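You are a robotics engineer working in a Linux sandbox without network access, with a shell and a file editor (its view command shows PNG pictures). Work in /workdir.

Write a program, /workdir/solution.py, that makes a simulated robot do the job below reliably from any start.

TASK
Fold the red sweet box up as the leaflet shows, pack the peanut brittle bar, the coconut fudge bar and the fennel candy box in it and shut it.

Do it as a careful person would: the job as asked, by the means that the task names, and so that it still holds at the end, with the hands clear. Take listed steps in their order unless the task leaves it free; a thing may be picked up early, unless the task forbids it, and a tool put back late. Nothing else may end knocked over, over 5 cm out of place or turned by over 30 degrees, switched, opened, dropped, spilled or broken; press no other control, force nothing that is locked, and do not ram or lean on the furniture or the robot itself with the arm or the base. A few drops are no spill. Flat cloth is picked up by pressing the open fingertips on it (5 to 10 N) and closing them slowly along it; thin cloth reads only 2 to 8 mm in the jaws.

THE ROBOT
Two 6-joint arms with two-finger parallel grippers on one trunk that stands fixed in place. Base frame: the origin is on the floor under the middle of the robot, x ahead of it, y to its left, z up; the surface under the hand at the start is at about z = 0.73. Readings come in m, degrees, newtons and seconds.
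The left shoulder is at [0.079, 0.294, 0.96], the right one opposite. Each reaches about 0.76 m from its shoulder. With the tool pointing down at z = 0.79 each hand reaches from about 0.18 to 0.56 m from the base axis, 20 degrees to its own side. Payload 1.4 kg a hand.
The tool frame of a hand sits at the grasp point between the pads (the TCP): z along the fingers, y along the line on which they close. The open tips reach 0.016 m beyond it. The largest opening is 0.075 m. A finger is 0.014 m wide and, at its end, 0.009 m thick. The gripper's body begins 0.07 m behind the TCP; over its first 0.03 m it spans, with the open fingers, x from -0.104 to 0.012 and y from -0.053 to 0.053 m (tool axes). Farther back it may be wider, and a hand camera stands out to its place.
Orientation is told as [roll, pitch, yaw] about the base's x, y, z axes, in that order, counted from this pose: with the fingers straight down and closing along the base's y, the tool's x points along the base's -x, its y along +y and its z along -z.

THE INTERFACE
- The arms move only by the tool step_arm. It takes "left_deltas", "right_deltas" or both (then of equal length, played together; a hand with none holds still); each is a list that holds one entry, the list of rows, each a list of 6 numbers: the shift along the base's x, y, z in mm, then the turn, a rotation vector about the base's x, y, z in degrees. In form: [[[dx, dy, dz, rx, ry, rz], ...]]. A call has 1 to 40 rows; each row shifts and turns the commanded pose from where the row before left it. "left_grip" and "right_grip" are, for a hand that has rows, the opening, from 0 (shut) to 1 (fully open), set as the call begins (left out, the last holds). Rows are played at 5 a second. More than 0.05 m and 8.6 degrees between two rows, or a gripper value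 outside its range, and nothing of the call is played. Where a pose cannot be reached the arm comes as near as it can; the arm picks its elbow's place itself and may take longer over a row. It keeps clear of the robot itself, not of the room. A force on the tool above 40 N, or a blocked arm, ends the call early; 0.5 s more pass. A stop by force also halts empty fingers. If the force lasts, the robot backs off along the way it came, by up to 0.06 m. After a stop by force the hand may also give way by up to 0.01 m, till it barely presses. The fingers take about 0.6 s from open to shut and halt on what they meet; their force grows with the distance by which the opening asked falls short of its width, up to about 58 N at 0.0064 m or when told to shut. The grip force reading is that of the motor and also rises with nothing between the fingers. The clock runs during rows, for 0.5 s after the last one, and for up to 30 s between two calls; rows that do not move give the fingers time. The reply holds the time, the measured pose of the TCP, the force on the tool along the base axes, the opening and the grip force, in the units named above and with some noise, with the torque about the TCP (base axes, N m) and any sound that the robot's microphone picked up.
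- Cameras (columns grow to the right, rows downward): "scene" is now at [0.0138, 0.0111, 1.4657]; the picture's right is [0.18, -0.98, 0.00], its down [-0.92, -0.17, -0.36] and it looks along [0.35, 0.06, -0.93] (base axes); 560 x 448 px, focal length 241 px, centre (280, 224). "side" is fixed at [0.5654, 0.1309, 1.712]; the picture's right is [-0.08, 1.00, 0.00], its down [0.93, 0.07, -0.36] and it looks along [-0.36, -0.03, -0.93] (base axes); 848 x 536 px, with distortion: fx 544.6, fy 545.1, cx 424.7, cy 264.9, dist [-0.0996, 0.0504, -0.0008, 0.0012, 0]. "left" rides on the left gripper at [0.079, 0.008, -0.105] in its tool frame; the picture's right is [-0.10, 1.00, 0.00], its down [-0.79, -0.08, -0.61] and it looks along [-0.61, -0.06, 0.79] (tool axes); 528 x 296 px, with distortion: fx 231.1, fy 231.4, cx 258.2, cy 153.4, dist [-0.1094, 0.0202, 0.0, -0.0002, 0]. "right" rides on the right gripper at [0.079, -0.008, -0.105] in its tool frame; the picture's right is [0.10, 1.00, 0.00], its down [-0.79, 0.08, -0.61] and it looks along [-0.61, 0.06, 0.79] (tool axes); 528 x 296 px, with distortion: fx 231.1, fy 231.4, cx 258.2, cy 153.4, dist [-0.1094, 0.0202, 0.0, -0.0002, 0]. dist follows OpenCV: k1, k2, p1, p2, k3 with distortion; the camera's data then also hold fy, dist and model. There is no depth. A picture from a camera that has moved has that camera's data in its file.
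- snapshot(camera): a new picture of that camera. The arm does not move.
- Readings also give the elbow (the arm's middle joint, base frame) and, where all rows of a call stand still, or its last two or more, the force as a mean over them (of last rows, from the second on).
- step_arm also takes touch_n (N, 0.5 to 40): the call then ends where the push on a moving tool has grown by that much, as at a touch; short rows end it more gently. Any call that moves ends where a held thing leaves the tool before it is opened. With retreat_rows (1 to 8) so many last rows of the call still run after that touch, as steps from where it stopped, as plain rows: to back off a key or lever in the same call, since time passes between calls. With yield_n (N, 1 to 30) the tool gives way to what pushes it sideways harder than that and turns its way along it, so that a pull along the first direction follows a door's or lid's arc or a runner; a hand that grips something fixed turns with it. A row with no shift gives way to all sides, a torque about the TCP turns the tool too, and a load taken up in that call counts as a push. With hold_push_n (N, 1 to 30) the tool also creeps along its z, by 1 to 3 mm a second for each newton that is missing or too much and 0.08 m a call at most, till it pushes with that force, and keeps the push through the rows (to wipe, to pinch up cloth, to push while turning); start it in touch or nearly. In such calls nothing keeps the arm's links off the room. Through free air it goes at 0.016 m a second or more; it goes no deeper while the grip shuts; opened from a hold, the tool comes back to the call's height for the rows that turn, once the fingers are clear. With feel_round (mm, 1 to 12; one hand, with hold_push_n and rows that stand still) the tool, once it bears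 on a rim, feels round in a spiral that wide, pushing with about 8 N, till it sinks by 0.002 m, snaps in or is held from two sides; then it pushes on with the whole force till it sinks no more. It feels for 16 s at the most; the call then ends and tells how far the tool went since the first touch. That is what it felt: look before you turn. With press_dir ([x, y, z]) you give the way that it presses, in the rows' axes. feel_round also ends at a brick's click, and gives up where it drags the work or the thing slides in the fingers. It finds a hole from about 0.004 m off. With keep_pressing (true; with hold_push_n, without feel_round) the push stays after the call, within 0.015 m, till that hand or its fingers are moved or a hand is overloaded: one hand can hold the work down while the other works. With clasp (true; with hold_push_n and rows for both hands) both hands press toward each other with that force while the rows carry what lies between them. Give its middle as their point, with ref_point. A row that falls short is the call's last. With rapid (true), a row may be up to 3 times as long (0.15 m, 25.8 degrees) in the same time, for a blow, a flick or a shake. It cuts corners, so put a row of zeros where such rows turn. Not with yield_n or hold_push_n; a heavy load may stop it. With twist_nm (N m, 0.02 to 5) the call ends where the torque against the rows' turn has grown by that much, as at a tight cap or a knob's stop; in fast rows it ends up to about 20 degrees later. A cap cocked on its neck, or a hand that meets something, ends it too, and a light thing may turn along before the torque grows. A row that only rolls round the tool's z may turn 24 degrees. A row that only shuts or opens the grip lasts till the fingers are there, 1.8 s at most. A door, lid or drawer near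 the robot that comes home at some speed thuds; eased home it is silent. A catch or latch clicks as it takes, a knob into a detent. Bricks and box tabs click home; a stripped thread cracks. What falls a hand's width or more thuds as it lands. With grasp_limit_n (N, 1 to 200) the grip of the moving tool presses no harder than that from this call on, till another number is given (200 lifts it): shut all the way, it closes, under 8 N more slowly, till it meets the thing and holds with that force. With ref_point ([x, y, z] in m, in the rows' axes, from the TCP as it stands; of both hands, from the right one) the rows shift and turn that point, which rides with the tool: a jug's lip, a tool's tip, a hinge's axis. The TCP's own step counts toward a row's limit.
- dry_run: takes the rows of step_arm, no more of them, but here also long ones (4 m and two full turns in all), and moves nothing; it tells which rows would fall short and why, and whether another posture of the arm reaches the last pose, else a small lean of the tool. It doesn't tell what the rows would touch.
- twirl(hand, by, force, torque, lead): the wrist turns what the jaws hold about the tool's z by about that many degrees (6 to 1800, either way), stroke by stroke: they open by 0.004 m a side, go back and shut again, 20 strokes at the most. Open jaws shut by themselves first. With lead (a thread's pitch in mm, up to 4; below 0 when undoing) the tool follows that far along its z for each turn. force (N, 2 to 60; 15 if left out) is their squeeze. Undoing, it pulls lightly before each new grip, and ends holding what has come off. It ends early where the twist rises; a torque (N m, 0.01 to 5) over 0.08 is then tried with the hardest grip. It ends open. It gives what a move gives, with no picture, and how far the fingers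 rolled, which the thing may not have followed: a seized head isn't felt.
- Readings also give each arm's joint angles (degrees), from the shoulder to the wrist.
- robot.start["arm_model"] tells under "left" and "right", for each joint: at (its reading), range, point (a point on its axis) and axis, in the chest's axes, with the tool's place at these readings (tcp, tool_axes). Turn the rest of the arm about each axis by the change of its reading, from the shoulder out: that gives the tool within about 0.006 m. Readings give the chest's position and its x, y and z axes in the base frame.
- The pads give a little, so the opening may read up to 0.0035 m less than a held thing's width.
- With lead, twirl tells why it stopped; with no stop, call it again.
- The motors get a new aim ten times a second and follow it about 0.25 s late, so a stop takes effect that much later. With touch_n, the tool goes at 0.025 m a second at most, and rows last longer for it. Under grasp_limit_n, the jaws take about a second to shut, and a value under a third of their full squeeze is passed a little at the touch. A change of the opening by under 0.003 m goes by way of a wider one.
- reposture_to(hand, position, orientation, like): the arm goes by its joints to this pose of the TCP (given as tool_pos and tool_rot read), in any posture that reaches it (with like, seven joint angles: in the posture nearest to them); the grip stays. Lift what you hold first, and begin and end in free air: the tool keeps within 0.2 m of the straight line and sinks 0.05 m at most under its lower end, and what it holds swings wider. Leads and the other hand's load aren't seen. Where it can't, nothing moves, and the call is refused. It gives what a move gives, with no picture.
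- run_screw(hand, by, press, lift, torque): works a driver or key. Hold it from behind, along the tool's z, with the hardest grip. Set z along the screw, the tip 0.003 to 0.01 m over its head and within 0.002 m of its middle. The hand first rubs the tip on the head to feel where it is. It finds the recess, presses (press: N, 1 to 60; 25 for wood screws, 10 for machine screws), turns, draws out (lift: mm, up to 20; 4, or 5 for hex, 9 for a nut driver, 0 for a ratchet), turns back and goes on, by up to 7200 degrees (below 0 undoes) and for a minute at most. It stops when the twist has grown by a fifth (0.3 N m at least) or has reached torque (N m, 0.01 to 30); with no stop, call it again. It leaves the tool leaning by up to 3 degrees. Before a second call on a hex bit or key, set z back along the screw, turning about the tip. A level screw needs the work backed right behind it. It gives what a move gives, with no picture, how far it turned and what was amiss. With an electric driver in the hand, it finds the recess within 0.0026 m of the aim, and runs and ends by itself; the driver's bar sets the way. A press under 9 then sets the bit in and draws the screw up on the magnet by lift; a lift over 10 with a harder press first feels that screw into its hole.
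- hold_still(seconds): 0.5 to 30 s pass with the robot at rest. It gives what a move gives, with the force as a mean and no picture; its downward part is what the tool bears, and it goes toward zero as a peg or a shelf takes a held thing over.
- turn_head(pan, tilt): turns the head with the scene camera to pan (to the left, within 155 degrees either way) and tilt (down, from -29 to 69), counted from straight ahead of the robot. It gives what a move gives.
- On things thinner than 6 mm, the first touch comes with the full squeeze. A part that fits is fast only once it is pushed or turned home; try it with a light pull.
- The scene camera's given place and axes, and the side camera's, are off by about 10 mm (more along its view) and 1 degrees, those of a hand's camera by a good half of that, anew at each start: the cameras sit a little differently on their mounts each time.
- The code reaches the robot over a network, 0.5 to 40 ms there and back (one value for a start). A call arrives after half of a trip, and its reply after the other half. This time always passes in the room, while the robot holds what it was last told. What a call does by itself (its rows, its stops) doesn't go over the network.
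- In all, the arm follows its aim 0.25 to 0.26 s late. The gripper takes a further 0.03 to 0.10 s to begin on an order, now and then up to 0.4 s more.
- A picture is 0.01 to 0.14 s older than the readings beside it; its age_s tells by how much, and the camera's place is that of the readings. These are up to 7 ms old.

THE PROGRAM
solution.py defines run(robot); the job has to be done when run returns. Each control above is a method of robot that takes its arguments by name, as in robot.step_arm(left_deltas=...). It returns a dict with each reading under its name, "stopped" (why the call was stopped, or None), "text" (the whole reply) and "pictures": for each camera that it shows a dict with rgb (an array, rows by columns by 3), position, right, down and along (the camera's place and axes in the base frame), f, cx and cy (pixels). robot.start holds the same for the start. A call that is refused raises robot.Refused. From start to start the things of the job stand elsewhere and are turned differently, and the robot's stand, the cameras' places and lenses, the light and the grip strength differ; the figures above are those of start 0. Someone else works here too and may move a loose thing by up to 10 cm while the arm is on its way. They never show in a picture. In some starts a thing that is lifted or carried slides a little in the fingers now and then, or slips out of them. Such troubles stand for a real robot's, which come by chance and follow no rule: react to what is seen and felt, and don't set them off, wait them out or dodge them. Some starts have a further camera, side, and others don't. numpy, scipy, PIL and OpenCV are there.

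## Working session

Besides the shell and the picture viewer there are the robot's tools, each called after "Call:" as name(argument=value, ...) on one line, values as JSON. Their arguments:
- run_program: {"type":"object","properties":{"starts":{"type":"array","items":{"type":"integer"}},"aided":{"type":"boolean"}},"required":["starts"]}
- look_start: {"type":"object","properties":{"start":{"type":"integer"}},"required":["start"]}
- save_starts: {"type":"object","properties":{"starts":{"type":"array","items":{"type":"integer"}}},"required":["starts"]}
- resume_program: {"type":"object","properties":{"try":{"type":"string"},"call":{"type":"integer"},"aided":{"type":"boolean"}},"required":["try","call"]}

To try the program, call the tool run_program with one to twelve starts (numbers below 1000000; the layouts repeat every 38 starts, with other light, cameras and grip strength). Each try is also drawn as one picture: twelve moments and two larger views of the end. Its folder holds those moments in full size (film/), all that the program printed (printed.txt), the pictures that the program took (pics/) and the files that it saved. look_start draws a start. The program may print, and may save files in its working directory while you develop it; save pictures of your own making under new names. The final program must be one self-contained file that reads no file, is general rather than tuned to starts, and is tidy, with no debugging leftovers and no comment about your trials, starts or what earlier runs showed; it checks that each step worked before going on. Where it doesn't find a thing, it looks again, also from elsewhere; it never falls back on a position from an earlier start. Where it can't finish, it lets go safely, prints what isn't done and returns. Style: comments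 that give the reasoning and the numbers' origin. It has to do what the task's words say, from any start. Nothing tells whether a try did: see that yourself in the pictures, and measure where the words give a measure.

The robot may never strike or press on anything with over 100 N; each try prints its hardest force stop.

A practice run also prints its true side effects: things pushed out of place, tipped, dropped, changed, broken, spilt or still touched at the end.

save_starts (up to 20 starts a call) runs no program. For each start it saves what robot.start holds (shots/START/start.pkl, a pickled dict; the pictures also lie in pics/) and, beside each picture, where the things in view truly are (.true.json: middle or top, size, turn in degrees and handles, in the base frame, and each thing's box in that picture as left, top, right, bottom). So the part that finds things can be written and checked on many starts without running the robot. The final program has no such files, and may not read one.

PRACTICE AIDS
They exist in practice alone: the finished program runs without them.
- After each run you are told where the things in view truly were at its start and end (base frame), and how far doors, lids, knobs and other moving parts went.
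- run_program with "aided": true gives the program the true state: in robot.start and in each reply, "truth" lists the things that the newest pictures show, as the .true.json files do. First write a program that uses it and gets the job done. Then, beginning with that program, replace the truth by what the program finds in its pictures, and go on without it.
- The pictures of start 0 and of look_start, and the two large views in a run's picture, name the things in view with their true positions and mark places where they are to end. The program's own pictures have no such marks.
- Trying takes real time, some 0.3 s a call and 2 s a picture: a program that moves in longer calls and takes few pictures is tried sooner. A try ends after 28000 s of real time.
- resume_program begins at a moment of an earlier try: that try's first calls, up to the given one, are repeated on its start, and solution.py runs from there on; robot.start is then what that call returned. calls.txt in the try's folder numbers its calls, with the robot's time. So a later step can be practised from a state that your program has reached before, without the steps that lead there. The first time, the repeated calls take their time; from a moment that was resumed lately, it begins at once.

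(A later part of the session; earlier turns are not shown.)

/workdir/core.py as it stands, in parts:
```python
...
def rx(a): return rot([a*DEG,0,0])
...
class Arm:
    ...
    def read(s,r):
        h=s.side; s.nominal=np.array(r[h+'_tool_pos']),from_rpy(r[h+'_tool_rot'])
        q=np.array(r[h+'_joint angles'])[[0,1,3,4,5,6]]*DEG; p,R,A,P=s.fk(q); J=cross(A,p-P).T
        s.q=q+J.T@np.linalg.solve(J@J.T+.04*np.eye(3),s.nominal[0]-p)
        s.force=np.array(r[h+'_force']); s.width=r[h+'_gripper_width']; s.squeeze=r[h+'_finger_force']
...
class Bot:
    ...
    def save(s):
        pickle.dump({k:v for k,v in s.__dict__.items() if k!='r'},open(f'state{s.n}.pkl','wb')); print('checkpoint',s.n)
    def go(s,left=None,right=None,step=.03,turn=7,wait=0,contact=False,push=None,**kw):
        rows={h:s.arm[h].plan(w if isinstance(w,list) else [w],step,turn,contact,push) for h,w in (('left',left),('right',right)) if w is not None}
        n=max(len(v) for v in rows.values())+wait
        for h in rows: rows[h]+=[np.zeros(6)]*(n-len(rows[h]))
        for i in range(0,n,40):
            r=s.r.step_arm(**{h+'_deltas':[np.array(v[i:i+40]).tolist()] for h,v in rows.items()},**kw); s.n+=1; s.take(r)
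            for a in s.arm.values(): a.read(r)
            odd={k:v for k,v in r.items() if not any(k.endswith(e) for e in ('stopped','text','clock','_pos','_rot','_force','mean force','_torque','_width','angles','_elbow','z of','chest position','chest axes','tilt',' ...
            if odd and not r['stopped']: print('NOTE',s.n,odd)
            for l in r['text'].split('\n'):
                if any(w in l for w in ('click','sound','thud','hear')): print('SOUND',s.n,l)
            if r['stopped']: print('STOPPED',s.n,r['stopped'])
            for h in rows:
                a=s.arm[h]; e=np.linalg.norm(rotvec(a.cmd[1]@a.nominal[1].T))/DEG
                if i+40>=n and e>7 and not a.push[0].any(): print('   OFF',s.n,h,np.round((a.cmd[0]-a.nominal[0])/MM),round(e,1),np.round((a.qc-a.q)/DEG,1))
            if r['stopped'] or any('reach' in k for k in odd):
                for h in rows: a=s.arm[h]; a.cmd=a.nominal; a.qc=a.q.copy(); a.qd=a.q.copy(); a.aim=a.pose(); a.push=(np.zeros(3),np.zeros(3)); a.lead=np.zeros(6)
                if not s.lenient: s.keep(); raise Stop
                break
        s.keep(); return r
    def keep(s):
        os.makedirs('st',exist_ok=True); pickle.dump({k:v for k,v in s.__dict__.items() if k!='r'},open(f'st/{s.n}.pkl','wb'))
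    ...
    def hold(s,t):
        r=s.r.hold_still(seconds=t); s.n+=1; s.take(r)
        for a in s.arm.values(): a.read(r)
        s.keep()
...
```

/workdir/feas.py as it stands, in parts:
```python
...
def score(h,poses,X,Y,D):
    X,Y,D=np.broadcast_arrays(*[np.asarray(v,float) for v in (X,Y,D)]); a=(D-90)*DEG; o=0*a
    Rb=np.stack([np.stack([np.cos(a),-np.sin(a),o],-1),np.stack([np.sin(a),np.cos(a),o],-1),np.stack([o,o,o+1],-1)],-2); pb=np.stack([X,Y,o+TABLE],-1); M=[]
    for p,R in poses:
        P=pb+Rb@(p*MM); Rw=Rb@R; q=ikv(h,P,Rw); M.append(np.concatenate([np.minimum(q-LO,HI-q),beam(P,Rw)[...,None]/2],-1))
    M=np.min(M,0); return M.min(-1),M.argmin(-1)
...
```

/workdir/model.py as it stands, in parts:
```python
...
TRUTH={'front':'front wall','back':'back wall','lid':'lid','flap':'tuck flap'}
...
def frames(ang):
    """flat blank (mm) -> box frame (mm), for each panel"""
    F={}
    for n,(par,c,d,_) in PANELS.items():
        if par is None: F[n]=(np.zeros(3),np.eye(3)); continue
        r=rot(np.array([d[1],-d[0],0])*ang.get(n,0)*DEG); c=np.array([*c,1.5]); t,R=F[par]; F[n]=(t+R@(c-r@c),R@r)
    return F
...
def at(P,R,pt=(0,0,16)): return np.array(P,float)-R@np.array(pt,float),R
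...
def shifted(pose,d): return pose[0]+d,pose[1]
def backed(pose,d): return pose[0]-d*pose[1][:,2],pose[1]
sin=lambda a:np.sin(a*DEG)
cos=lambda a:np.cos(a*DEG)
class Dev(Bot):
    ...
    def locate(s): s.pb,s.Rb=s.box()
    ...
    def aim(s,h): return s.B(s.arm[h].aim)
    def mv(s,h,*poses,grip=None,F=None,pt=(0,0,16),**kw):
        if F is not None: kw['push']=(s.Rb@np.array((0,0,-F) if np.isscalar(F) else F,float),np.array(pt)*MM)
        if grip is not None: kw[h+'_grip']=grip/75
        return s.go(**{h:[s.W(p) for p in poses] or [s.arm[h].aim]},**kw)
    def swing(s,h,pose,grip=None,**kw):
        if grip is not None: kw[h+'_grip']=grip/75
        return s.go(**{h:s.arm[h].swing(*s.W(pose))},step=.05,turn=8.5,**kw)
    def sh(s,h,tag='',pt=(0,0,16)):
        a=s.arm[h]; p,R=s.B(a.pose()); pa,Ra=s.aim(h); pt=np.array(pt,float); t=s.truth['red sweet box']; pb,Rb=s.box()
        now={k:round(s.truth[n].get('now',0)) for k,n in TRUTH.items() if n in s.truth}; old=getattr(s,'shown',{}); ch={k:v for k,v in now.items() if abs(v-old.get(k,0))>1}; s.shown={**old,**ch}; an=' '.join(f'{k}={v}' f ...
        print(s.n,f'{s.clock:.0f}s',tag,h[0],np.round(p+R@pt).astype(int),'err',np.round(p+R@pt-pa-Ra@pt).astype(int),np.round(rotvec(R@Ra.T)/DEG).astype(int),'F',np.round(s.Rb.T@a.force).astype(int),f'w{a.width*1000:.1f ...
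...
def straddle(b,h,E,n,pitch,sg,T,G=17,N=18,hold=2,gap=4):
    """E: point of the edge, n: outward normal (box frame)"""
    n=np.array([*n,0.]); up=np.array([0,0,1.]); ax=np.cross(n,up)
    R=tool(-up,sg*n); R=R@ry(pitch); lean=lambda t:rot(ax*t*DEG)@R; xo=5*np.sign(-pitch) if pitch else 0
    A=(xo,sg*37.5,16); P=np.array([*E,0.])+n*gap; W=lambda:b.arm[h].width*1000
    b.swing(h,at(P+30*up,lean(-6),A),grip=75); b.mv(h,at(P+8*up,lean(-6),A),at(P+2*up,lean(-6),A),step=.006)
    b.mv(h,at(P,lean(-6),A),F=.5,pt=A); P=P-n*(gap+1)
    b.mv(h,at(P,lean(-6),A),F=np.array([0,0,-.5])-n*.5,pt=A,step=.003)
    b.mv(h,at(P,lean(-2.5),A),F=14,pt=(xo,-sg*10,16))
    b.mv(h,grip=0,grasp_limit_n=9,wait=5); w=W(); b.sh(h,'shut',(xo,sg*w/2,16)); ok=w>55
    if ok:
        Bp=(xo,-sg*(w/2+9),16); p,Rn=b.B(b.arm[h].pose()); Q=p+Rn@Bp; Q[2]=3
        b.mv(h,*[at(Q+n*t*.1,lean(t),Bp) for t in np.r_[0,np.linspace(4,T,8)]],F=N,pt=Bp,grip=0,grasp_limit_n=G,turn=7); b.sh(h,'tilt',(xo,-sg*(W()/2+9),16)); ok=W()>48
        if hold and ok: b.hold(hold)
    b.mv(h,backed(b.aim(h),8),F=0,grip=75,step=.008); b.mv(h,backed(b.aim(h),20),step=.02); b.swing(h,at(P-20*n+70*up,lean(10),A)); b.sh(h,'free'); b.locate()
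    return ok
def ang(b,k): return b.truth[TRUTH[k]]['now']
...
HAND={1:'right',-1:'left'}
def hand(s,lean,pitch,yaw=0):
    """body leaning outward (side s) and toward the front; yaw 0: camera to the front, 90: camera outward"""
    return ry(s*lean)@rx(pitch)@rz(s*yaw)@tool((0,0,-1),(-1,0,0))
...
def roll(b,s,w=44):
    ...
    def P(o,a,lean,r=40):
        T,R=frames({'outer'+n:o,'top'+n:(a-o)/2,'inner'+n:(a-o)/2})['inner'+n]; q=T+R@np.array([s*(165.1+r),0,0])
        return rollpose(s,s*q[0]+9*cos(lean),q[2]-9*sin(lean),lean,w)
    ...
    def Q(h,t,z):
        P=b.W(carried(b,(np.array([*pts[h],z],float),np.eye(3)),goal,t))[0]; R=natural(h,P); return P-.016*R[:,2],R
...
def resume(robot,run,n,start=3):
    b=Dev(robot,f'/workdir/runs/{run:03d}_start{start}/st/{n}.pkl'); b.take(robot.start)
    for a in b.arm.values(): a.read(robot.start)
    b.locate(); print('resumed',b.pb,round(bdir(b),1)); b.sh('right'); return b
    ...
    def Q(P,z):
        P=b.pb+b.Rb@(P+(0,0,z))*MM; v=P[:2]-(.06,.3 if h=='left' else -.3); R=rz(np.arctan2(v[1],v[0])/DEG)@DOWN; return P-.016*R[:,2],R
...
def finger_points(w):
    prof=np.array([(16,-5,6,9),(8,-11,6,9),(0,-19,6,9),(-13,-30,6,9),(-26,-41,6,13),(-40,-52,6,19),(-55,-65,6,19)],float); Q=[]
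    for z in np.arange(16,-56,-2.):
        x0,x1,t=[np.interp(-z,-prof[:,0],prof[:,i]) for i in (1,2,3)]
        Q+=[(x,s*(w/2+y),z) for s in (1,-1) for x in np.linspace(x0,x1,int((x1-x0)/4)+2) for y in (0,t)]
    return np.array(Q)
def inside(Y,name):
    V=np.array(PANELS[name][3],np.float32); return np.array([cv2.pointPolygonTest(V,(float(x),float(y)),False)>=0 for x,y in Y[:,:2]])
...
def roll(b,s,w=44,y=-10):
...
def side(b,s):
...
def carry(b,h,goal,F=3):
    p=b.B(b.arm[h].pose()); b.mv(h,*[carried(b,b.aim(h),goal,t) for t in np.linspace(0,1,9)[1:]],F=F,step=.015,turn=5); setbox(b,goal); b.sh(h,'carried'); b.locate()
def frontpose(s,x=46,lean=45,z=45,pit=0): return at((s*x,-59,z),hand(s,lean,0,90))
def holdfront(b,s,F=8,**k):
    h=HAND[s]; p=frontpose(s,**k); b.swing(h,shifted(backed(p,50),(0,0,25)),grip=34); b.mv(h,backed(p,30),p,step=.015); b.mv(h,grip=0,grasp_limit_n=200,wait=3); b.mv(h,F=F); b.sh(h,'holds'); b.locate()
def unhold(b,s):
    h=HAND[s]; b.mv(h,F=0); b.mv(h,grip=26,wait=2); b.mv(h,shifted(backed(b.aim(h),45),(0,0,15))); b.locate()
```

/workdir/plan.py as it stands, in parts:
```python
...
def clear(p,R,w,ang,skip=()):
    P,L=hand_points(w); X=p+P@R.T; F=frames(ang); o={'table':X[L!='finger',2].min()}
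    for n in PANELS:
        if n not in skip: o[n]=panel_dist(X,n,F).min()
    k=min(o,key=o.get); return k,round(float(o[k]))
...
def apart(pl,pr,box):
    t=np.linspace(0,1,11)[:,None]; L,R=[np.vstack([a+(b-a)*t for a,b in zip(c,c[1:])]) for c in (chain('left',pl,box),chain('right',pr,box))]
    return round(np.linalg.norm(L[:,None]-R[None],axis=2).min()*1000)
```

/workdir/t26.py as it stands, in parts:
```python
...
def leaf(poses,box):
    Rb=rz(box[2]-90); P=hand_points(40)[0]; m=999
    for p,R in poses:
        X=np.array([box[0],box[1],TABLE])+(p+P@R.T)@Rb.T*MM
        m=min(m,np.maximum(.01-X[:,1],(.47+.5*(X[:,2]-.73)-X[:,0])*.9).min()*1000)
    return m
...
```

Call:
resume_program(try="runs/073_start3", call=213, aided=true)

```text
start 3: the program ran to its end; ended at 464 s after 27 calls; force stops 1, the hardest at 48 N; side effects: sweet box front is still touched; picture: runs/075_start3/film.png
truly, at the start (base frame, m): red sweet box middle [0.414, -0.085, 0.731], turned -94.0 degrees; peanut brittle bar middle [0.222, 0.152, 0.738], turned 72.0 degrees; red sweet box inside top [0.418, -0.085, 0.733], turned -94.0 degrees; coconut fudge bar middle [0.377, 0.342, 0.738], turned -89.0 degrees; fennel candy box middle [0.375, 0.215, 0.739], turned -135.0 degrees; red sweet box front wall middle [0.323, -0.079, 0.731], turned to 0.0 degrees (shut 90.0, open 0.0); red sweet box right front ear middle [0.316, -0.195, 0.731], turned to -0.0 degrees (shut 90.0, open 0.0); red sweet box left front ear middle [0.332, 0.037, 0.731], turned to -0.0 degrees (shut 90.0, open 0.0); red sweet box right outer wall middle [0.405, -0.211, 0.731], turned to -0.0 degrees (shut 90.0, open 0.0); red sweet box left outer wall middle [0.422, 0.041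, 0.731], turned to -0.0 degrees (shut 90.0, open 0.0); red sweet box right wall top middle [0.403, -0.246, 0.731], turned to 0.0 degrees (shut 90.0, open 0.0); red sweet box back wall middle [0.505, -0.091, 0.731], turned to -0.0 degrees (shut 90.0, open 0.0); red sweet box left wall top middle [0.425, 0.077, 0.731], turned to 0.0 degrees (shut 90.0, open 0.0); red sweet box right inner wall middle [0.4, -0.282, 0.731], turned to 0.0 degrees (shut 90.0, open 0.0); red sweet box right back ear middle [0.496, -0.207, 0.731], turned to 0.0 degrees (shut 90.0, open 0.0); red sweet box left back ear middle [0.512, 0.025, 0.731], turned to 0.0 degrees (shut 90.0, open 0.0)
truly, at the end (base frame, m): red sweet box middle [0.407, -0.122, 0.732], turned -96.0 degrees; peanut brittle bar middle [0.222, 0.152, 0.738], turned 72.0 degrees; red sweet box inside top [0.411, -0.122, 0.733], turned -96.0 degrees; coconut fudge bar middle [0.377, 0.342, 0.738], turned -89.0 degrees; fennel candy box middle [0.379, 0.215, 0.739], turned -137.0 degrees; red sweet box front wall middle [0.349, -0.116, 0.764], turned to 91.2 degrees (shut 90.0, open 0.0); red sweet box right wall top middle [0.398, -0.212, 0.797], turned to 83.1 degrees (shut 90.0, open 0.0); red sweet box right inner wall middle [0.399, -0.208, 0.765], turned to 96.2 degrees (shut 90.0, open 0.0); red sweet box right outer wall middle [0.398, -0.215, 0.764], turned to 89.6 degrees (shut 90.0, open 0.0); red sweet box left inner wall middle [0.426, 0.074, 0.737], turned to 11.8 degrees (shut 90.0, open 0.0); red sweet box left wall top middle [0.423, 0.039, 0.732], turned to -1.6 degrees (shut 90.0, open 0.0); red sweet box left front ear middle [0.384, -0.03, 0.762], turned to 90.8 degrees (shut 90.0, open 0.0); red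 sweet box left lid wing middle [0.486, -0.023, 0.854], turned to -1.4 degrees (shut 90.0, open 0.0); red sweet box left outer wall middle [0.419, 0.004, 0.732], turned to 0.2 degrees (shut 90.0, open 0.0); red sweet box left back ear middle [0.451, -0.034, 0.764], turned to 86.3 degrees (shut 90.0, open 0.0); red sweet box back wall middle [0.468, -0.128, 0.764], turned to 86.0 degrees (shut 90.0, open 0.0)
truly, parts that move: red sweet box front wall turns from 90 (shut) to 0 (open) degrees: 0 at the start, 0 to 91.2 on the way, 91.2 at the end; red sweet box right front ear turns from 90 (shut) to 0 (open) degrees: -0 at the start, -0 to 90 on the way, 89.5 at the end; red sweet box left front ear turns from 90 (shut) to 0 (open) degrees: -0 at the start, -0 to 97.3 on the way, 90.8 at the end; red sweet box right outer wall turns from 90 (shut) to 0 (open) degrees: -0 at the start, -0 to 90.4 on the way, 89.6 at the end; red sweet box left outer wall turns from 90 (shut) to 0 (open) degrees: -0 at the start, -0.1 to 0.4 on the way, 0.2 at the end; red sweet box right wall top turns from 90 (shut) to 0 (open) degrees: 0 at the start, 0 to 83.7 on the way, 83.1 at the end; red sweet box back wall turns from 90 (shut) to 0 (open) degrees: -0 at the start, -0 to 90 on the way, 86 at the end; red sweet box left wall top turns from 90 (shut) to 0 (open) degrees: 0 at the start, -4.5 to 5.5 on the way, -1.6 at the end
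resumed [ 0.41 -0.11  0.73] -3.9
213 412s  r [89 -5 44] err [6 1 4] [1 0 0] F [3 1 6] w8.7/60 front=84 back=90 fearR=90 bearR=90 outerR=90 topR=84 innerR=97 fearL=91 bearL=84 | box [0 0 1] 0.0 0
220 424s holds r [ 45 -63  43] err [-1 -4 -2] [-1  0  1] F [-2 -1  5] w2.2/60 front=91 | box [ 0 -6  2] 0.0 0
226 434s shut l [-225  -15    1] err [-1  0  1] [-1  0  0] F [-2 -2 17] w67.4/5  | box [1 0 1] 0.3 0
228 437s tilt l [-160   -8    4] err [-2  1 -3] [ 0 -1  1] F [-3  1 18] w54.2/6 back=88 fearL=97 bearL=101 topL=6 innerL=41 | box [1 0 1] 0.3 0
NOTE 230 {'left hand out of reach, approached as far as the arm can': 'row 1 (row 1: the arm would meet the other arm; short by 0.009 m and 1.0 degrees)'}
NOTE 231 {'left hand out of reach, approached as far as the arm can': 'row 1 (row 1: the arm would meet the other arm; short by 0.021 m and 1.0 degrees)'}
232 444s free l [-164  -33   10] err [  6 -26 -56] [-6 -3 -3] F [ 3  5 -1] w75.1/0 back=86 fearL=91 bearL=86 topL=-1 innerL=16 | box [1 0 2] 0.3 0
   OFF 233 left [14. 22. 31.] 11.4 [ -1.  -13.2   0.9  14.7   9.7   2.2]
STOPPED 234 stopped in row 4 (left hand): the force on the tool passed its limit at 48 N (the readings are from after the stop); the commanded pose is now the measured one
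   OFF 234 left [19.  3. -4.] 15.2 [ 4.2 -6.6 -1.3 12.3 17.5  0.6]
234 449s in l [-198  -15   32] err [0 0 0] [0 0 0] F [ 1  0 -1] w48.7/0 topL=-4 innerL=4 | box [13  6  1] -2.3 0
236 452s shut l [-195    0   27] err [-2  0 -6] [0 2 1] F [ 1  2 -3] w0.0/46 topL=-2 innerL=12 | box [12  6  2] -2.1 0
237 457s side 92 104 l [-74  -3 107] err [ 7 -3 -5] [1 1 1] F [-7 -5 -1] w0.0/46  | box [12  6  2] -1.8 0
239 463s side 50 70 l [-154    0   89] err [-2  0 -6] [0 2 1] F [ 3  4 -1] w0.0/46  | box [12  6  2] -1.8 0
240 464s open l [-154    0   89] err [-2  0 -5] [0 2 1] F [ 2  3 -1] w30.1/0  | box [12  6  2] -1.8 0
   ik left 4.8 [ 10.  71. 125. -88.  32.  74.]
   ik left 18.2 [ 11.  73. 124. -88.  32.  77.]
   ik left 30.8 [ 12.  75. 122. -88.  33.  79.]
ABORT
```

```bash
cd /workdir; python3 - <<'E'
s=open('core.py').read()
s=s.replace("if not s.lenient: s.keep(); raise Stop","if 'left the' not in (r['stopped'] or ''): s.keep(); raise Stop")
open('core.py','w').write(s)
s=open('model.py').read()
old="""    b.mv(h,backed(b.aim(h),8),F=0,grip=75,step=.008); b.mv(h,backed(b.aim(h),20),step=.02)
    if out: b.swing(h,at(P-20*n+70*up,lean(10),A))"""
new="""    if w>55: b.mv(h,at(Q+n*8+6*up,lean(T),Bp),F=0,grip=75,step=.008); b.mv(h,*[at(Q+n*8+8*up,lean(t),Bp) for t in (T-15,10)],at(Q+n*8+50*up,lean(0),Bp))
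    else: b.mv(h,backed(b.aim(h),8),F=0,grip=75,step=.008); b.mv(h,backed(b.aim(h),40),step=.02)"""
assert old in s; s=s.replace(old,new); open('model.py','w').write(s)
E
grep -rh STOPPED runs/*/printed.txt | cut -d' ' -f3- | sed 's/[0-9]\+/N/g' | sort | uniq -c
cat > solution.py <<'E'
import sys; sys.path.insert(0,'/workdir')
from model import *
@guard
def run(robot):
    b=resume(robot,73,213); h='right'
    b.mv(h,F=0); b.mv(h,grip=26,wait=2); b.mv(h,backed(b.aim(h),55)); b.locate()
    holdfront(b,1)
    side(b,-1); b.save()
    roll(b,-1); b.save()
E
```

```text
      3 stopped in row N (left hand): the force on the tool passed its limit at N N (the readings are from after the stop); the commanded pose is now the measured one
      1 stopped in row N (right hand): the arm was blocked (hand on something outside); the commanded pose is now the measured one
     11 stopped in row N (right hand): the force on the tool passed its limit at N N (the readings are from after the stop); the commanded pose is now the measured one
      9 stopped in row N (right hand): the held thing left the tool; the commanded pose is now the measured one
```

Call:
resume_program(try="runs/073_start3", call=213, aided=true)

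```text
start 3: the program ran to its end; ended at 535 s after 62 calls; force stops 0; side effects: sweet box front is still touched; sweet box left inner is still touched; picture: runs/076_start3/film.png
truly, at the start (base frame, m): red sweet box middle [0.414, -0.085, 0.731], turned -94.0 degrees; peanut brittle bar middle [0.222, 0.152, 0.738], turned 72.0 degrees; red sweet box inside top [0.418, -0.085, 0.733], turned -94.0 degrees; coconut fudge bar middle [0.377, 0.342, 0.738], turned -89.0 degrees; fennel candy box middle [0.375, 0.215, 0.739], turned -135.0 degrees; red sweet box front wall middle [0.323, -0.079, 0.731], turned to 0.0 degrees (shut 90.0, open 0.0); red sweet box right front ear middle [0.316, -0.195, 0.731], turned to -0.0 degrees (shut 90.0, open 0.0); red sweet box left front ear middle [0.332, 0.037, 0.731], turned to -0.0 degrees (shut 90.0, open 0.0); red sweet box right outer wall middle [0.405, -0.211, 0.731], turned to -0.0 degrees (shut 90.0, open 0.0); red sweet box left outer wall middle [0.422, 0.041, 0.731], turned to -0.0 degrees (shut 90.0, open 0.0); red sweet box right wall top middle [0.403, -0.246, 0.731], turned to 0.0 degrees (shut 90.0, open 0.0); red sweet box back wall middle [0.505, -0.091, 0.731], turned to -0.0 degrees (shut 90.0, open 0.0); red sweet box left wall top middle [0.425, 0.077, 0.731], turned to 0.0 degrees (shut 90.0, open 0.0); red sweet box right inner wall middle [0.4, -0.282, 0.731], turned to 0.0 degrees (shut 90.0, open 0.0); red sweet box right back ear middle [0.496, -0.207, 0.731], turned to 0.0 degrees (shut 90.0, open 0.0); red sweet box left back ear middle [0.512, 0.025, 0.731], turned to 0.0 degrees (shut 90.0, open 0.0)
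truly, at the end (base frame, m): red sweet box middle [0.413, -0.127, 0.732], turned -97.0 degrees; peanut brittle bar middle [0.222, 0.152, 0.738], turned 72.0 degrees; red sweet box inside top [0.417, -0.128, 0.733], turned -97.0 degrees; coconut fudge bar middle [0.377, 0.342, 0.738], turned -89.0 degrees; fennel candy box middle [0.375, 0.215, 0.739], turned -135.0 degrees; red sweet box left inner wall middle [0.431, 0.016, 0.766], turned to -39.2 degrees (shut 90.0, open 0.0); red sweet box front wall middle [0.355, -0.12, 0.764], turned to 90.6 degrees (shut 90.0, open 0.0); red sweet box left wall top middle [0.432, 0.027, 0.733], turned to 143.9 degrees (shut 90.0, open 0.0); red sweet box left outer wall middle [0.428, -0.002, 0.731], turned to -0.1 degrees (shut 90.0, open 0.0); red sweet box left front ear middle [0.392, -0.034, 0.762], turned to 90.8 degrees (shut 90.0, open 0.0); red sweet box left back ear middle [0.46, -0.041, 0.765], turned to 86.3 degrees (shut 90.0, open 0.0); red sweet box right wall top middle [0.402, -0.217, 0.797], turned to 83.0 degrees (shut 90.0, open 0.0); red sweet box right inner wall middle [0.403, -0.213, 0.765], turned to 96.3 degrees (shut 90.0, open 0.0); red sweet box right outer wall middle [0.402, -0.22, 0.764], turned to 89.6 degrees (shut 90.0, open 0.0); red sweet box left lid wing middle [0.499, -0.031, 0.854], turned to -0.9 degrees (shut 90.0, open 0.0); red sweet box back wall middle [0.475, -0.135, 0.764], turned to 83.6 degrees (shut 90.0, open 0.0)
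truly, parts that move: red sweet box front wall turns from 90 (shut) to 0 (open) degrees: 0 at the start, 0 to 91.2 on the way, 90.6 at the end; red sweet box right front ear turns from 90 (shut) to 0 (open) degrees: -0 at the start, -0 to 90 on the way, 90 at the end; red sweet box left front ear turns from 90 (shut) to 0 (open) degrees: -0 at the start, -0 to 114.6 on the way, 90.8 at the end; red sweet box right outer wall turns from 90 (shut) to 0 (open) degrees: -0 at the start, -0 to 90.4 on the way, 89.6 at the end; red sweet box left outer wall turns from 90 (shut) to 0 (open) degrees: -0 at the start, -0.2 to 91 on the way, -0.1 at the end; red sweet box right wall top turns from 90 (shut) to 0 (open) degrees: 0 at the start, 0 to 83.7 on the way, 83 at the end; red sweet box back wall turns from 90 (shut) to 0 (open) degrees: -0 at the start, -0 to 90 on the way, 83.6 at the end; red sweet box left wall top turns from 90 (shut) to 0 (open) degrees: 0 at the start, -1.8 to 167.4 on the way, 143.9 at the end
L=34 topL=29 innerL=7 | box [0 0 1] -0.1 0
253 486s top [10. 95.] l [-159   -7   11] err [-2  1 -4] [-1 -1  0] F [-4 -3  5] w2.3/60 outerL=5 topL=91 | box [0 0 1] 0.0 0
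254 492s  l [-158   -2   13] err [-2  1 -4] [-1 -1  0] F [-2 -3  4] w2.3/60  | box [0 0 1] 0.0 0
255 494s top [60. 45.] l [-127   -7   60] err [-2  1  1] [0 0 0] F [-5 -4 -2] w2.3/60 outerL=58 topL=42 innerL=4 | box [0 0 2] 0.0 0
256 496s top [91. 15.] l [-94  -7  70] err [-2  1  2] [0 0 0] F [-7 -3 -2] w2.2/60 bearL=90 outerL=89 topL=15 innerL=2 | box [0 0 2] 0.0 0
258 504s top [55. 50.] l [-128   -6   60] err [3 2 4] [ 0 -1  0] F [ 5  4 -2] w2.2/60 bearL=86 outerL=58 topL=44 | box [0 0 1] 0.0 0
261 507s free l [-154  -27  135] err [-1  5  5] [ 0 -1  0] F [5 4 1] w34.2/0 back=86 outerL=50 topL=40 innerL=11 | box [ 0 -1  1] -0.2 0
checkpoint 261
263 514s at l [-158  -11   35] err [3 3 6] [ 0 -1  0] F [-2 -1  5] w72.2/0 back=84 outerL=34 innerL=18 | box [0 0 1] 0.1 0
264 517s half l [-102    3   58] err [10 11 27] [ 3 -4 -1] F [-5  0  7] w71.9/7 outerL=75 topL=6 innerL=5 | box [7 2 1] -1.4 0
265 519s up l [-85   4  61] err [ 9 12 30] [ 4 -4 -2] F [-12  -6   6] w71.7/4 fearL=94 bearL=91 outerL=90 topL=-1 innerL=7 | box [8 3 1] -1.6 0
STOPPED 266 stopped in row 4 (left hand): the held thing left the tool; the commanded pose is now the measured one
266 521s A 170 l [-82   6  67] err [0 0 0] [0 0 0] F [-2  1  2] w64.4/7 fearL=102 bearL=94 topL=4 innerL=14 | box [11  5  2] -2.3 0
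267 523s A 190 l [-67  14  74] err [27 22 44] [ 5 -7 -1] F [-12  -8  15] w57.7/1 fearL=111 bearL=97 topL=56 innerL=-25 | box [16  9  2] -3.2 0
268 524s A 210 l [-59  17  80] err [35 25 49] [ 7 -7 -2] F [-12  -8  17] w50.1/15 topL=60 innerL=-21 | box [18 11  1] -3.8 0
269 526s A 230 l [-48  17  86] err [46 25 55] [ 8 -8 -3] F [-6 -6 16] w39.5/22 fearL=108 topL=65 | box [19 13  1] -4.4 0
270 527s A 248 l [-42  18  90] err [53 26 60] [ 9 -8 -4] F [-5 -7 17] w29.4/30 fearL=97 bearL=92 topL=69 innerL=-23 | box [19 13  1] -4.4 0
271 530s shut l [-117   25   53] err [-27  28  23] [6 8 1] F [-4  1 13] w6.5/36 fearL=91 bearL=86 outerL=0 topL=114 innerL=-1 | box [17 12  2] -3.2 0
273 532s F12 l [-115   20   50] err [-25  28  24] [6 7 1] F [-4  1 23] w6.0/34 topL=117 innerL=-4 | box [17 12  2] -3.2 0
274 534s F20 l [-113   17   39] err [-23  25  14] [6 7 0] F [-1  3 30] w6.1/35 topL=167 innerL=-54 | box [17 12  2] -3.2 0
STOPPED 275 stopped in row 4 (left hand): the arm was blocked; the commanded pose is now the measured one
ABORT
```

```bash
cd /workdir
cat > solution.py <<'E'
import sys; sys.path.insert(0,'/workdir')
from model import *
@guard
def run(robot):
    b=resume(robot,76,261); h='left'
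    b.mv(h,shifted(b.aim(h),(-70,0,10))); b.sh(h)
    roll(b,-1); b.save()
E
```

```text
(no output)
```

Call:
resume_program(try="runs/076_start3", call=261, aided=true)

```text
start 3: the program ran to its end; ended at 535 s after 15 calls; force stops 0; side effects: sweet box front is still touched; sweet box left side is still touched; sweet box left inner is still touched; picture: runs/077_start3/film.png
truly, at the start (base frame, m): red sweet box middle [0.414, -0.085, 0.731], turned -94.0 degrees; peanut brittle bar middle [0.222, 0.152, 0.738], turned 72.0 degrees; red sweet box inside top [0.418, -0.085, 0.733], turned -94.0 degrees; coconut fudge bar middle [0.377, 0.342, 0.738], turned -89.0 degrees; fennel candy box middle [0.375, 0.215, 0.739], turned -135.0 degrees; red sweet box front wall middle [0.323, -0.079, 0.731], turned to 0.0 degrees (shut 90.0, open 0.0); red sweet box right front ear middle [0.316, -0.195, 0.731], turned to -0.0 degrees (shut 90.0, open 0.0); red sweet box left front ear middle [0.332, 0.037, 0.731], turned to -0.0 degrees (shut 90.0, open 0.0); red sweet box right outer wall middle [0.405, -0.211, 0.731], turned to -0.0 degrees (shut 90.0, open 0.0); red sweet box left outer wall middle [0.422, 0.041, 0.731], turned to -0.0 degrees (shut 90.0, open 0.0); red sweet box right wall top middle [0.403, -0.246, 0.731], turned to 0.0 degrees (shut 90.0, open 0.0); red sweet box back wall middle [0.505, -0.091, 0.731], turned to -0.0 degrees (shut 90.0, open 0.0); red sweet box left wall top middle [0.425, 0.077, 0.731], turned to 0.0 degrees (shut 90.0, open 0.0); red sweet box right inner wall middle [0.4, -0.282, 0.731], turned to 0.0 degrees (shut 90.0, open 0.0); red sweet box right back ear middle [0.496, -0.207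, 0.731], turned to 0.0 degrees (shut 90.0, open 0.0); red sweet box left back ear middle [0.512, 0.025, 0.731], turned to 0.0 degrees (shut 90.0, open 0.0)
truly, at the end (base frame, m): red sweet box middle [0.404, -0.115, 0.731], turned -95.0 degrees; peanut brittle bar middle [0.222, 0.152, 0.738], turned 72.0 degrees; red sweet box inside top [0.408, -0.115, 0.733], turned -95.0 degrees; coconut fudge bar middle [0.377, 0.342, 0.738], turned -89.0 degrees; fennel candy box middle [0.375, 0.215, 0.739], turned -135.0 degrees; red sweet box left wall top middle [0.411, -0.024, 0.796], turned to 95.3 degrees (shut 90.0, open 0.0); red sweet box left inner wall middle [0.41, -0.038, 0.766], turned to 67.0 degrees (shut 90.0, open 0.0); red sweet box left outer wall middle [0.412, -0.021, 0.764], turned to 89.1 degrees (shut 90.0, open 0.0); red sweet box left front ear middle [0.379, -0.022, 0.762], turned to 89.5 degrees (shut 90.0, open 0.0); red sweet box left back ear middle [0.446, -0.028, 0.764], turned to 89.4 degrees (shut 90.0, open 0.0); red sweet box front wall middle [0.346, -0.11, 0.764], turned to 91.2 degrees (shut 90.0, open 0.0); red sweet box right wall top middle [0.396, -0.205, 0.797], turned to 83.1 degrees (shut 90.0, open 0.0); red sweet box right inner wall middle [0.397, -0.201, 0.765], turned to 96.2 degrees (shut 90.0, open 0.0); red sweet box right outer wall middle [0.396, -0.208, 0.764], turned to 89.6 degrees (shut 90.0, open 0.0); red sweet box left lid wing middle [0.481, -0.015, 0.854], turned to -1.4 degrees (shut 90.0, open 0.0); red sweet box back wall middle [0.465, -0.12, 0.764], turned to 86.3 degrees (shut 90.0, open 0.0)
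truly, parts that move: red sweet box front wall turns from 90 (shut) to 0 (open) degrees: 0 at the start, 0 to 91.2 on the way, 91.2 at the end; red sweet box right front ear turns from 90 (shut) to 0 (open) degrees: -0 at the start, -0 to 90 on the way, 89.5 at the end; red sweet box left front ear turns from 90 (shut) to 0 (open) degrees: -0 at the start, -0 to 128 on the way, 89.5 at the end; red sweet box right outer wall turns from 90 (shut) to 0 (open) degrees: -0 at the start, -0 to 90.4 on the way, 89.6 at the end; red sweet box left outer wall turns from 90 (shut) to 0 (open) degrees: -0 at the start, -0.1 to 90.4 on the way, 89.1 at the end; red sweet box right wall top turns from 90 (shut) to 0 (open) degrees: 0 at the start, 0 to 83.7 on the way, 83.1 at the end; red sweet box back wall turns from 90 (shut) to 0 (open) degrees: -0 at the start, -0 to 91.2 on the way, 86.3 at the end; red sweet box left wall top turns from 90 (shut) to 0 (open) degrees: 0 at the start, -2.4 to 98.6 on the way, 95.3 at the end
resumed [ 0.4  -0.11  0.73] -3.6
261 508s  r [ 44 -59  43] err [-1 -4 -2] [-1 -1  1] F [0 0 6] w2.6/60 back=86 outerL=50 topL=40 innerL=12 | box [0 0 1] 0.0 0
262 509s  l [-221  -29  145] err [2 4 4] [ 0 -1  0] F [4 3 0] w34.1/0  | box [0 0 1] 0.0 0
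264 516s at l [-160   -9   33] err [1 4 3] [ 0 -1  0] F [-2 -1  3] w72.5/0 innerL=17 | box [0 0 1] 0.0 0
265 518s half l [-105   -6   41] err [6 2 9] [ 1 -1 -1] F [-2 -1  3] w72.5/0 bearL=88 outerL=74 | box [0 0 1] 0.1 0
266 520s up l [-90  -3  42] err [ 4  5 12] [ 1 -2  0] F [-9 -4  2] w72.6/0 bearL=90 outerL=90 | box [3 0 1] -0.7 0
267 521s A 170 l [-90  -3  38] err [4 5 8] [ 1 -1  0] F [-4  1 -2] w66.6/1 topL=50 innerL=21 | box [4 1 1] -1.0 0
268 522s A 190 l [-89  -4  39] err [5 4 8] [ 1 -1  0] F [-4  2 -3] w57.9/1 topL=63 innerL=26 | box [5 1 1] -1.0 0
269 524s A 210 l [-89  -5  37] err [5 3 6] [ 1 -1 -1] F [-3  0  3] w47.6/2 topL=77 innerL=33 | box [5 1 1] -1.0 0
270 525s A 230 l [-89  -5  37] err [5 3 6] [ 1 -1  0] F [-8 -5  4] w36.0/1 topL=92 innerL=38 | box [6 1 1] -1.0 0
271 527s A 248 l [-89  -5  37] err [5 3 6] [ 1 -1 -1] F [-3 -1  3] w23.1/4 topL=99 innerL=55 | box [6 1 1] -1.0 0
272 530s shut l [-80   0  40] err [10  3 10] [ 0 -3  0] F [-5 -3  6] w16.5/58 topL=96 innerL=66 | box [6 1 1] -1.0 0
274 532s F12 l [-78  -5  38] err [12  3 12] [ 0 -3 -1] F [-3  0 18] w18.1/14  | box [6 1 1] -1.0 0
275 534s F20 l [-80  -8  34] err [10  0  9] [ 0 -3 -1] F [ 1  0 27] w18.2/15  | box [6 1 1] -1.0 0
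STOPPED 276 stopped in row 4 (left hand): the arm was blocked; the commanded pose is now the measured one
ABORT
```

```bash
cd /workdir; cat >> model.py <<'E'
def home(b,s):
    h=HAND[s]; P=lambda z,w=9:at((s*94.8,-8,z),hand(s,0,25,0),(6,-s*w/2,16))
    b.mv(h,P(22,34),grip=34,F=(-s*2,0,-4),step=.004,wait=2); b.sh(h,'open',(6,-s*17,16))
    b.mv(h,P(22,22),grip=22,F=(-s*2,0,0),wait=2); b.sh(h,'22',(6,0,16))
    b.mv(h,P(22),grip=0,grasp_limit_n=200,F=0,wait=5); b.sh(h,'shut',(6,0,16))
    b.mv(h,P(22),grip=0,grasp_limit_n=14,wait=4)
    for z,F in ((22,12),(21,19),(19,24)):
        r=b.mv(h,P(z),F=F,step=.002,wait=2); b.sh(h,f'F{F}',(6,0,16))
        if 'click' in r.get('heard',''): break
E
cat > solution.py <<'E'
import sys; sys.path.insert(0,'/workdir')
from model import *
@guard
def run(robot):
    b=resume(robot,77,272); h='left'
    home(b,-1); b.mv(h,F=0); b.mv(h,grip=30,wait=2); b.mv(h,backed(b.aim(h),75),step=.015); b.mv(h,shifted(b.aim(h),(-100,0,20))); b.sh(h); b.save()
E
```

```text
(no output)
```

Call:
resume_program(try="runs/077_start3", call=272, aided=true)

```text
start 3: the program ran to its end; ended at 544 s after 10 calls; force stops 0; side effects: sweet box front is still touched; picture: runs/078_start3/film.png
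truly, at the start (base frame, m): red sweet box middle [0.414, -0.085, 0.731], turned -94.0 degrees; peanut brittle bar middle [0.222, 0.152, 0.738], turned 72.0 degrees; red sweet box inside top [0.418, -0.085, 0.733], turned -94.0 degrees; coconut fudge bar middle [0.377, 0.342, 0.738], turned -89.0 degrees; fennel candy box middle [0.375, 0.215, 0.739], turned -135.0 degrees; red sweet box front wall middle [0.323, -0.079, 0.731], turned to 0.0 degrees (shut 90.0, open 0.0); red sweet box right front ear middle [0.316, -0.195, 0.731], turned to -0.0 degrees (shut 90.0, open 0.0); red sweet box left front ear middle [0.332, 0.037, 0.731], turned to -0.0 degrees (shut 90.0, open 0.0); red sweet box right outer wall middle [0.405, -0.211, 0.731], turned to -0.0 degrees (shut 90.0, open 0.0); red sweet box left outer wall middle [0.422, 0.041, 0.731], turned to -0.0 degrees (shut 90.0, open 0.0); red sweet box right wall top middle [0.403, -0.246, 0.731], turned to 0.0 degrees (shut 90.0, open 0.0); red sweet box back wall middle [0.505, -0.091, 0.731], turned to -0.0 degrees (shut 90.0, open 0.0); red sweet box left wall top middle [0.425, 0.077, 0.731], turned to 0.0 degrees (shut 90.0, open 0.0); red sweet box right inner wall middle [0.4, -0.282, 0.731], turned to 0.0 degrees (shut 90.0, open 0.0); red sweet box right back ear middle [0.496, -0.207, 0.731], turned to 0.0 degrees (shut 90.0, open 0.0); red sweet box left back ear middle [0.512, 0.025, 0.731], turned to 0.0 degrees (shut 90.0, open 0.0)
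truly, at the end (base frame, m): red sweet box middle [0.405, -0.115, 0.732], turned -95.0 degrees; peanut brittle bar middle [0.222, 0.152, 0.738], turned 72.0 degrees; red sweet box inside top [0.409, -0.115, 0.733], turned -95.0 degrees; coconut fudge bar middle [0.377, 0.342, 0.738], turned -89.0 degrees; fennel candy box middle [0.375, 0.215, 0.739], turned -135.0 degrees; red sweet box front wall middle [0.347, -0.11, 0.764], turned to 91.1 degrees (shut 90.0, open 0.0); red sweet box right wall top middle [0.398, -0.205, 0.797], turned to 83.1 degrees (shut 90.0, open 0.0); red sweet box right inner wall middle [0.398, -0.201, 0.765], turned to 96.2 degrees (shut 90.0, open 0.0); red sweet box right outer wall middle [0.397, -0.208, 0.764], turned to 89.6 degrees (shut 90.0, open 0.0); red sweet box left wall top middle [0.412, -0.025, 0.797], turned to 81.8 degrees (shut 90.0, open 0.0); red sweet box back wall middle [0.466, -0.12, 0.764], turned to 86.3 degrees (shut 90.0, open 0.0); red sweet box left front ear middle [0.38, -0.023, 0.762], turned to 89.5 degrees (shut 90.0, open 0.0); red sweet box left lid wing middle [0.482, -0.015, 0.854], turned to -1.4 degrees (shut 90.0, open 0.0); red sweet box left outer wall middle [0.413, -0.022, 0.764], turned to 89.6 degrees (shut 90.0, open 0.0); red sweet box left inner wall middle [0.412, -0.029, 0.765], turned to 97.5 degrees (shut 90.0, open 0.0); red sweet box right lid wing middle [0.464, -0.226, 0.854], turned to -1.2 degrees (shut 90.0, open 0.0)
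truly, parts that move: red sweet box front wall turns from 90 (shut) to 0 (open) degrees: 0 at the start, 0 to 91.2 on the way, 91.1 at the end; red sweet box right front ear turns from 90 (shut) to 0 (open) degrees: -0 at the start, -0 to -0 on the way, -0 at the end; red sweet box left front ear turns from 90 (shut) to 0 (open) degrees: -0 at the start, -0 to 90.8 on the way, 89.5 at the end; red sweet box right outer wall turns from 90 (shut) to 0 (open) degrees: -0 at the start, -0 to 89.6 on the way, 89.6 at the end; red sweet box left outer wall turns from 90 (shut) to 0 (open) degrees: -0 at the start, -0 to 90.4 on the way, 89.6 at the end; red sweet box right wall top turns from 90 (shut) to 0 (open) degrees: 0 at the start, 0 to 83.1 on the way, 83.1 at the end; red sweet box back wall turns from 90 (shut) to 0 (open) degrees: -0 at the start, -0 to 86.4 on the way, 86.3 at the end; red sweet box left wall top turns from 90 (shut) to 0 (open) degrees: 0 at the start, 0 to 98.6 on the way, 81.8 at the end
resumed [ 0.4  -0.12  0.73] -4.6
272 530s  r [ 43 -59  43] err [ 2 -4 -2] [-1 -1  0] F [1 0 7] w2.3/59 topL=96 innerL=66 | box [0 0 1] 0.0 0
273 532s open l [-95 -13  18] err [ 0 -5 -4] [-2  0  0] F [-4 -3  3] w33.7/1 innerL=56 | box [0 0 1] -0.0 0
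STOPPED 274 stopped in row 3 (left hand): the held thing left the tool; the commanded pose is now the measured one
274 533s 22 l [-83 -13  19] err [0 0 0] [0 0 0] F [-3 -3  0] w25.2/1 topL=84 innerL=78 | box [0 0 2] -0.3 0
275 534s shut l [-90 -12  20] err [ 0 -4 -2] [-1  0  0] F [6 3 0] w8.4/50 topL=69 innerL=111 | box [0 1 2] 0.0 0
277 538s F12 l [-87 -13  20] err [ 3 -5 -2] [-1 -1 -1] F [ 1  0 13] w9.2/16 topL=71 innerL=109 | box [0 1 2] -0.3 0
NOTE 278 {'heard': 'click, click'}
SOUND 278 heard: click, click
278 539s F19 l [-87 -15  16] err [ 3 -7 -5] [-2 -1 -1] F [ 0 -1 24] w9.5/18 topL=82 innerL=98 | box [0 1 2] -0.3 0
282 544s  l [-189  -34  113] err [1 0 1] [0 0 0] F [ 3  3 -1] w30.2/0  | box [0 1 2] -0.3 0
checkpoint 282
```

```bash
cd /workdir
cat > t28.py <<'E'
exec(open('/workdir/t26.py').read().split('for box')[0])
BUILT=dict(front=88,back=86,fearR=90,fearL=90,bearR=90,bearL=90,outerR=90,topR=84,innerR=96,outerL=90,topL=84,innerL=96)
def wingpose(s,a,lean,sw,w,r=40,v=192):
    n='wingR' if s>0 else 'wingL'; t,R=frames({**BUILT,n:a})[n]; Rh=rx(-4)@rz(-s*sw)@hand(s,lean,0,90); C=t+R@(s*(82+r),v,-5)
    sg=-np.sign(Rh[1,1]); return at(C,Rh,(0,sg*(w/2+4.5),12))
for s in (1,-1):
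  for box in [(.41,-.11,0),(.37,-.11,0),(.41,-.03,0),(.39,-.12,-s*20)]:
    o=f'{s} {box} '
    for lean,sw in ((60,0),(70,0),(80,0),(70,15)):
        P=[wingpose(s,a,lean,sw,w) for a,w in ((-10,30),(45,50),(90,55),(135,40),(172,8))]; m,j=score(HAND[s],P,*box); H=frontpose(-s)
        o+=f'| {lean},{sw}: {m:.0f}{"abcdefB"[j]} L{leaf(P,box):.0f} {clear(*P[-1],8,BUILT,("lid","wingR","wingL"))} '
    print(o,'H',score(HAND[-s],[H],*box)[0].round(),apart(*((H,P[-1]) if s>0 else (P[-1],H)),box))
def flappose(s,l,f,lean,yaw,x=30,r=35):
    t,R=frames({**BUILT,'lid':l,'flap':f})['flap']; return at(t+R@(s*x,238.5+r,1.5),R@rx(-90)@hand(s,lean,0,yaw))
for s in (1,-1):
  for box in [(.41,-.11,0),(.41,-.03,0),(.45,-.11,0)]:
    o=f'flap {s} {box} '
    for lean in (0,30,50,70):
      for yaw in (90,-90):
        P=[flappose(s,-5,f,lean,yaw) for f in (0,30,60,90,115)]; m,j=score(HAND[s],P,*box)
        o+=f'| {lean},{yaw}: {m:.0f}{"abcdefB"[j]} '
    print(o)
E
python3 t28.py
```

```text
1 (0.41, -0.11, 0) | 60,0: 6d L157 ('flap', -1) | 70,0: -6d L158 ('flap', -1) | 80,0: -30d L158 ('flap', -1) | 70,15: 19e L153 ('flap', 4)  H 57.0 223
1 (0.37, -0.11, 0) | 60,0: 12f L157 ('flap', -1) | 70,0: -1f L158 ('flap', -1) | 80,0: -23f L158 ('flap', -1) | 70,15: 19e L153 ('flap', 4)  H 44.0 223
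1 (0.41, -0.03, 0) | 60,0: 28d L77 ('flap', -1) | 70,0: 18e L78 ('flap', -1) | 80,0: 8e L78 ('flap', -1) | 70,15: 23e L75 ('flap', 4)  H 50.0 224
1 (0.39, -0.12, -20) | 60,0: 28e L177 ('flap', -1) | 70,0: 18e L178 ('flap', -1) | 80,0: 8e L179 ('flap', -1) | 70,15: 24e L174 ('flap', 4)  H 46.0 224
-1 (0.41, -0.11, 0) | 60,0: 32e L-15 ('flap', -1) | 70,0: 23e L-21 ('flap', -1) | 80,0: 15e L-31 ('flap', -1) | 70,15: 35e L-6 ('flap', 4)  H 41.0 224
-1 (0.37, -0.11, 0) | 60,0: 33e L21 ('flap', -1) | 70,0: 24e L15 ('flap', -1) | 80,0: 16e L5 ('flap', -1) | 70,15: 37e L30 ('flap', 4)  H 33.0 224
-1 (0.41, -0.03, 0) | 60,0: 29e L-15 ('flap', -1) | 70,0: 19e L-21 ('flap', -1) | 80,0: 9e L-31 ('flap', -1) | 70,15: 28e L-6 ('flap', 4)  H 45.0 224
-1 (0.39, -0.12, 20) | 60,0: 47e L55 ('flap', -1) | 70,0: 41e L54 ('flap', -1) | 80,0: 24d L54 ('flap', -1) | 70,15: 34c L59 ('flap', 4)  H 6.0 224
flap 1 (0.41, -0.11, 0) | 0,90: -99c | 0,-90: -87c | 30,90: -49d | 30,-90: -43d | 50,90: -45d | 50,-90: -30d | 70,90: -35d | 70,-90: -19d 
flap 1 (0.41, -0.03, 0) | 0,90: -115c | 0,-90: -98c | 30,90: -89c | 30,-90: -36d | 50,90: -35d | 50,-90: -25d | 70,90: -25d | 70,-90: -9d 
flap 1 (0.45, -0.11, 0) | 0,90: -115c | 0,-90: -104c | 30,90: -99c | 30,-90: -86c | 50,90: -88c | 50,-90: -22d | 70,90: -26d | 70,-90: -11d 
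flap -1 (0.41, -0.11, 0) | 0,90: -156c | 0,-90: -128c | 30,90: -114c | 30,-90: -88c | 50,90: -85c | 50,-90: -11d | 70,90: -8d | 70,-90: -29f 
flap -1 (0.41, -0.03, 0) | 0,90: -131c | 0,-90: -109c | 30,90: -98c | 30,-90: -30d | 50,90: -27d | 50,-90: -19d | 70,90: -18d | 70,-90: -12f 
flap -1 (0.45, -0.11, 0) | 0,90: -173c | 0,-90: -145c | 30,90: -130c | 30,-90: -104c | 50,90: -101c | 50,-90: -8f | 70,90: -2d | 70,-90: -27f 
```

```bash
cd /workdir; cat >> model.py <<'E'
def angles(b): return {k:b.truth[n]['now'] for k,n in TRUTH.items() if n in b.truth}
def wing(b,s,lean=62,w=55,r=41,v=190):
    h=HAND[s]; n='wingR' if s>0 else 'wingL'; A=angles(b); A['lid']=0; Rh=rx(A['back']-90)@hand(s,lean,0,90); sg=-np.sign(Rh[1,1]); TP=np.array((0,sg*(w/2+4.5),16))
    def P(a):
        t,R=frames({**A,n:a})[n]; Q=finger_points(w); Q=Q[Q[:,1]*sg>0]; Y=(Q-TP)@Rh.T@R+(s*(82+r),v,0); off=Y[inside(Y,n),2].max()
        return at(t+R@np.array([s*(82+r),v,-off]),Rh,TP)
    b.swing(h,shifted(backed(P(-15),40),(s*30,0,0)),grip=w); b.mv(h,P(-15),step=.015); b.sh(h,'at',TP)
    for a0,a1,F in ((-15,30,2.5),(30,80,3),(80,135,3)):
        b.mv(h,*[P(a) for a in np.linspace(a0,a1,6)[1:]],F=np.array([-s*sin(a1),-cos(a1),0])*F,pt=TP,step=.012); b.sh(h,f'wing {a1}',TP)
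    t,R=frames(A)['lid']; C=at(t+R@(s*46,v,5),Rh)
    b.mv(h,C,F=0,grip=0,grasp_limit_n=200,wait=4); b.sh(h,'shut'); b.hold(4)
    b.mv(h,grip=60,wait=2); b.mv(h,shifted(b.aim(h),(s*75,-10,0)),step=.015); b.sh(h,'out'); b.mv(h,backed(b.aim(h),40)); b.locate()
E
cat > solution.py <<'E'
import sys; sys.path.insert(0,'/workdir')
from model import *
@guard
def run(robot):
    b=resume(robot,78,282)
    carry(b,'right',(.38,-.11,2),8); wing(b,-1); unhold(b,1); b.mv('right',shifted(b.aim('right'),(70,0,0)))
    b.mv('left',shifted(b.aim('left'),(0,-90,0))); holdfront(b,-1); carry(b,'left',(.40,-.09,-12),8); wing(b,1); b.save()
E
```

```text
(no output)
```

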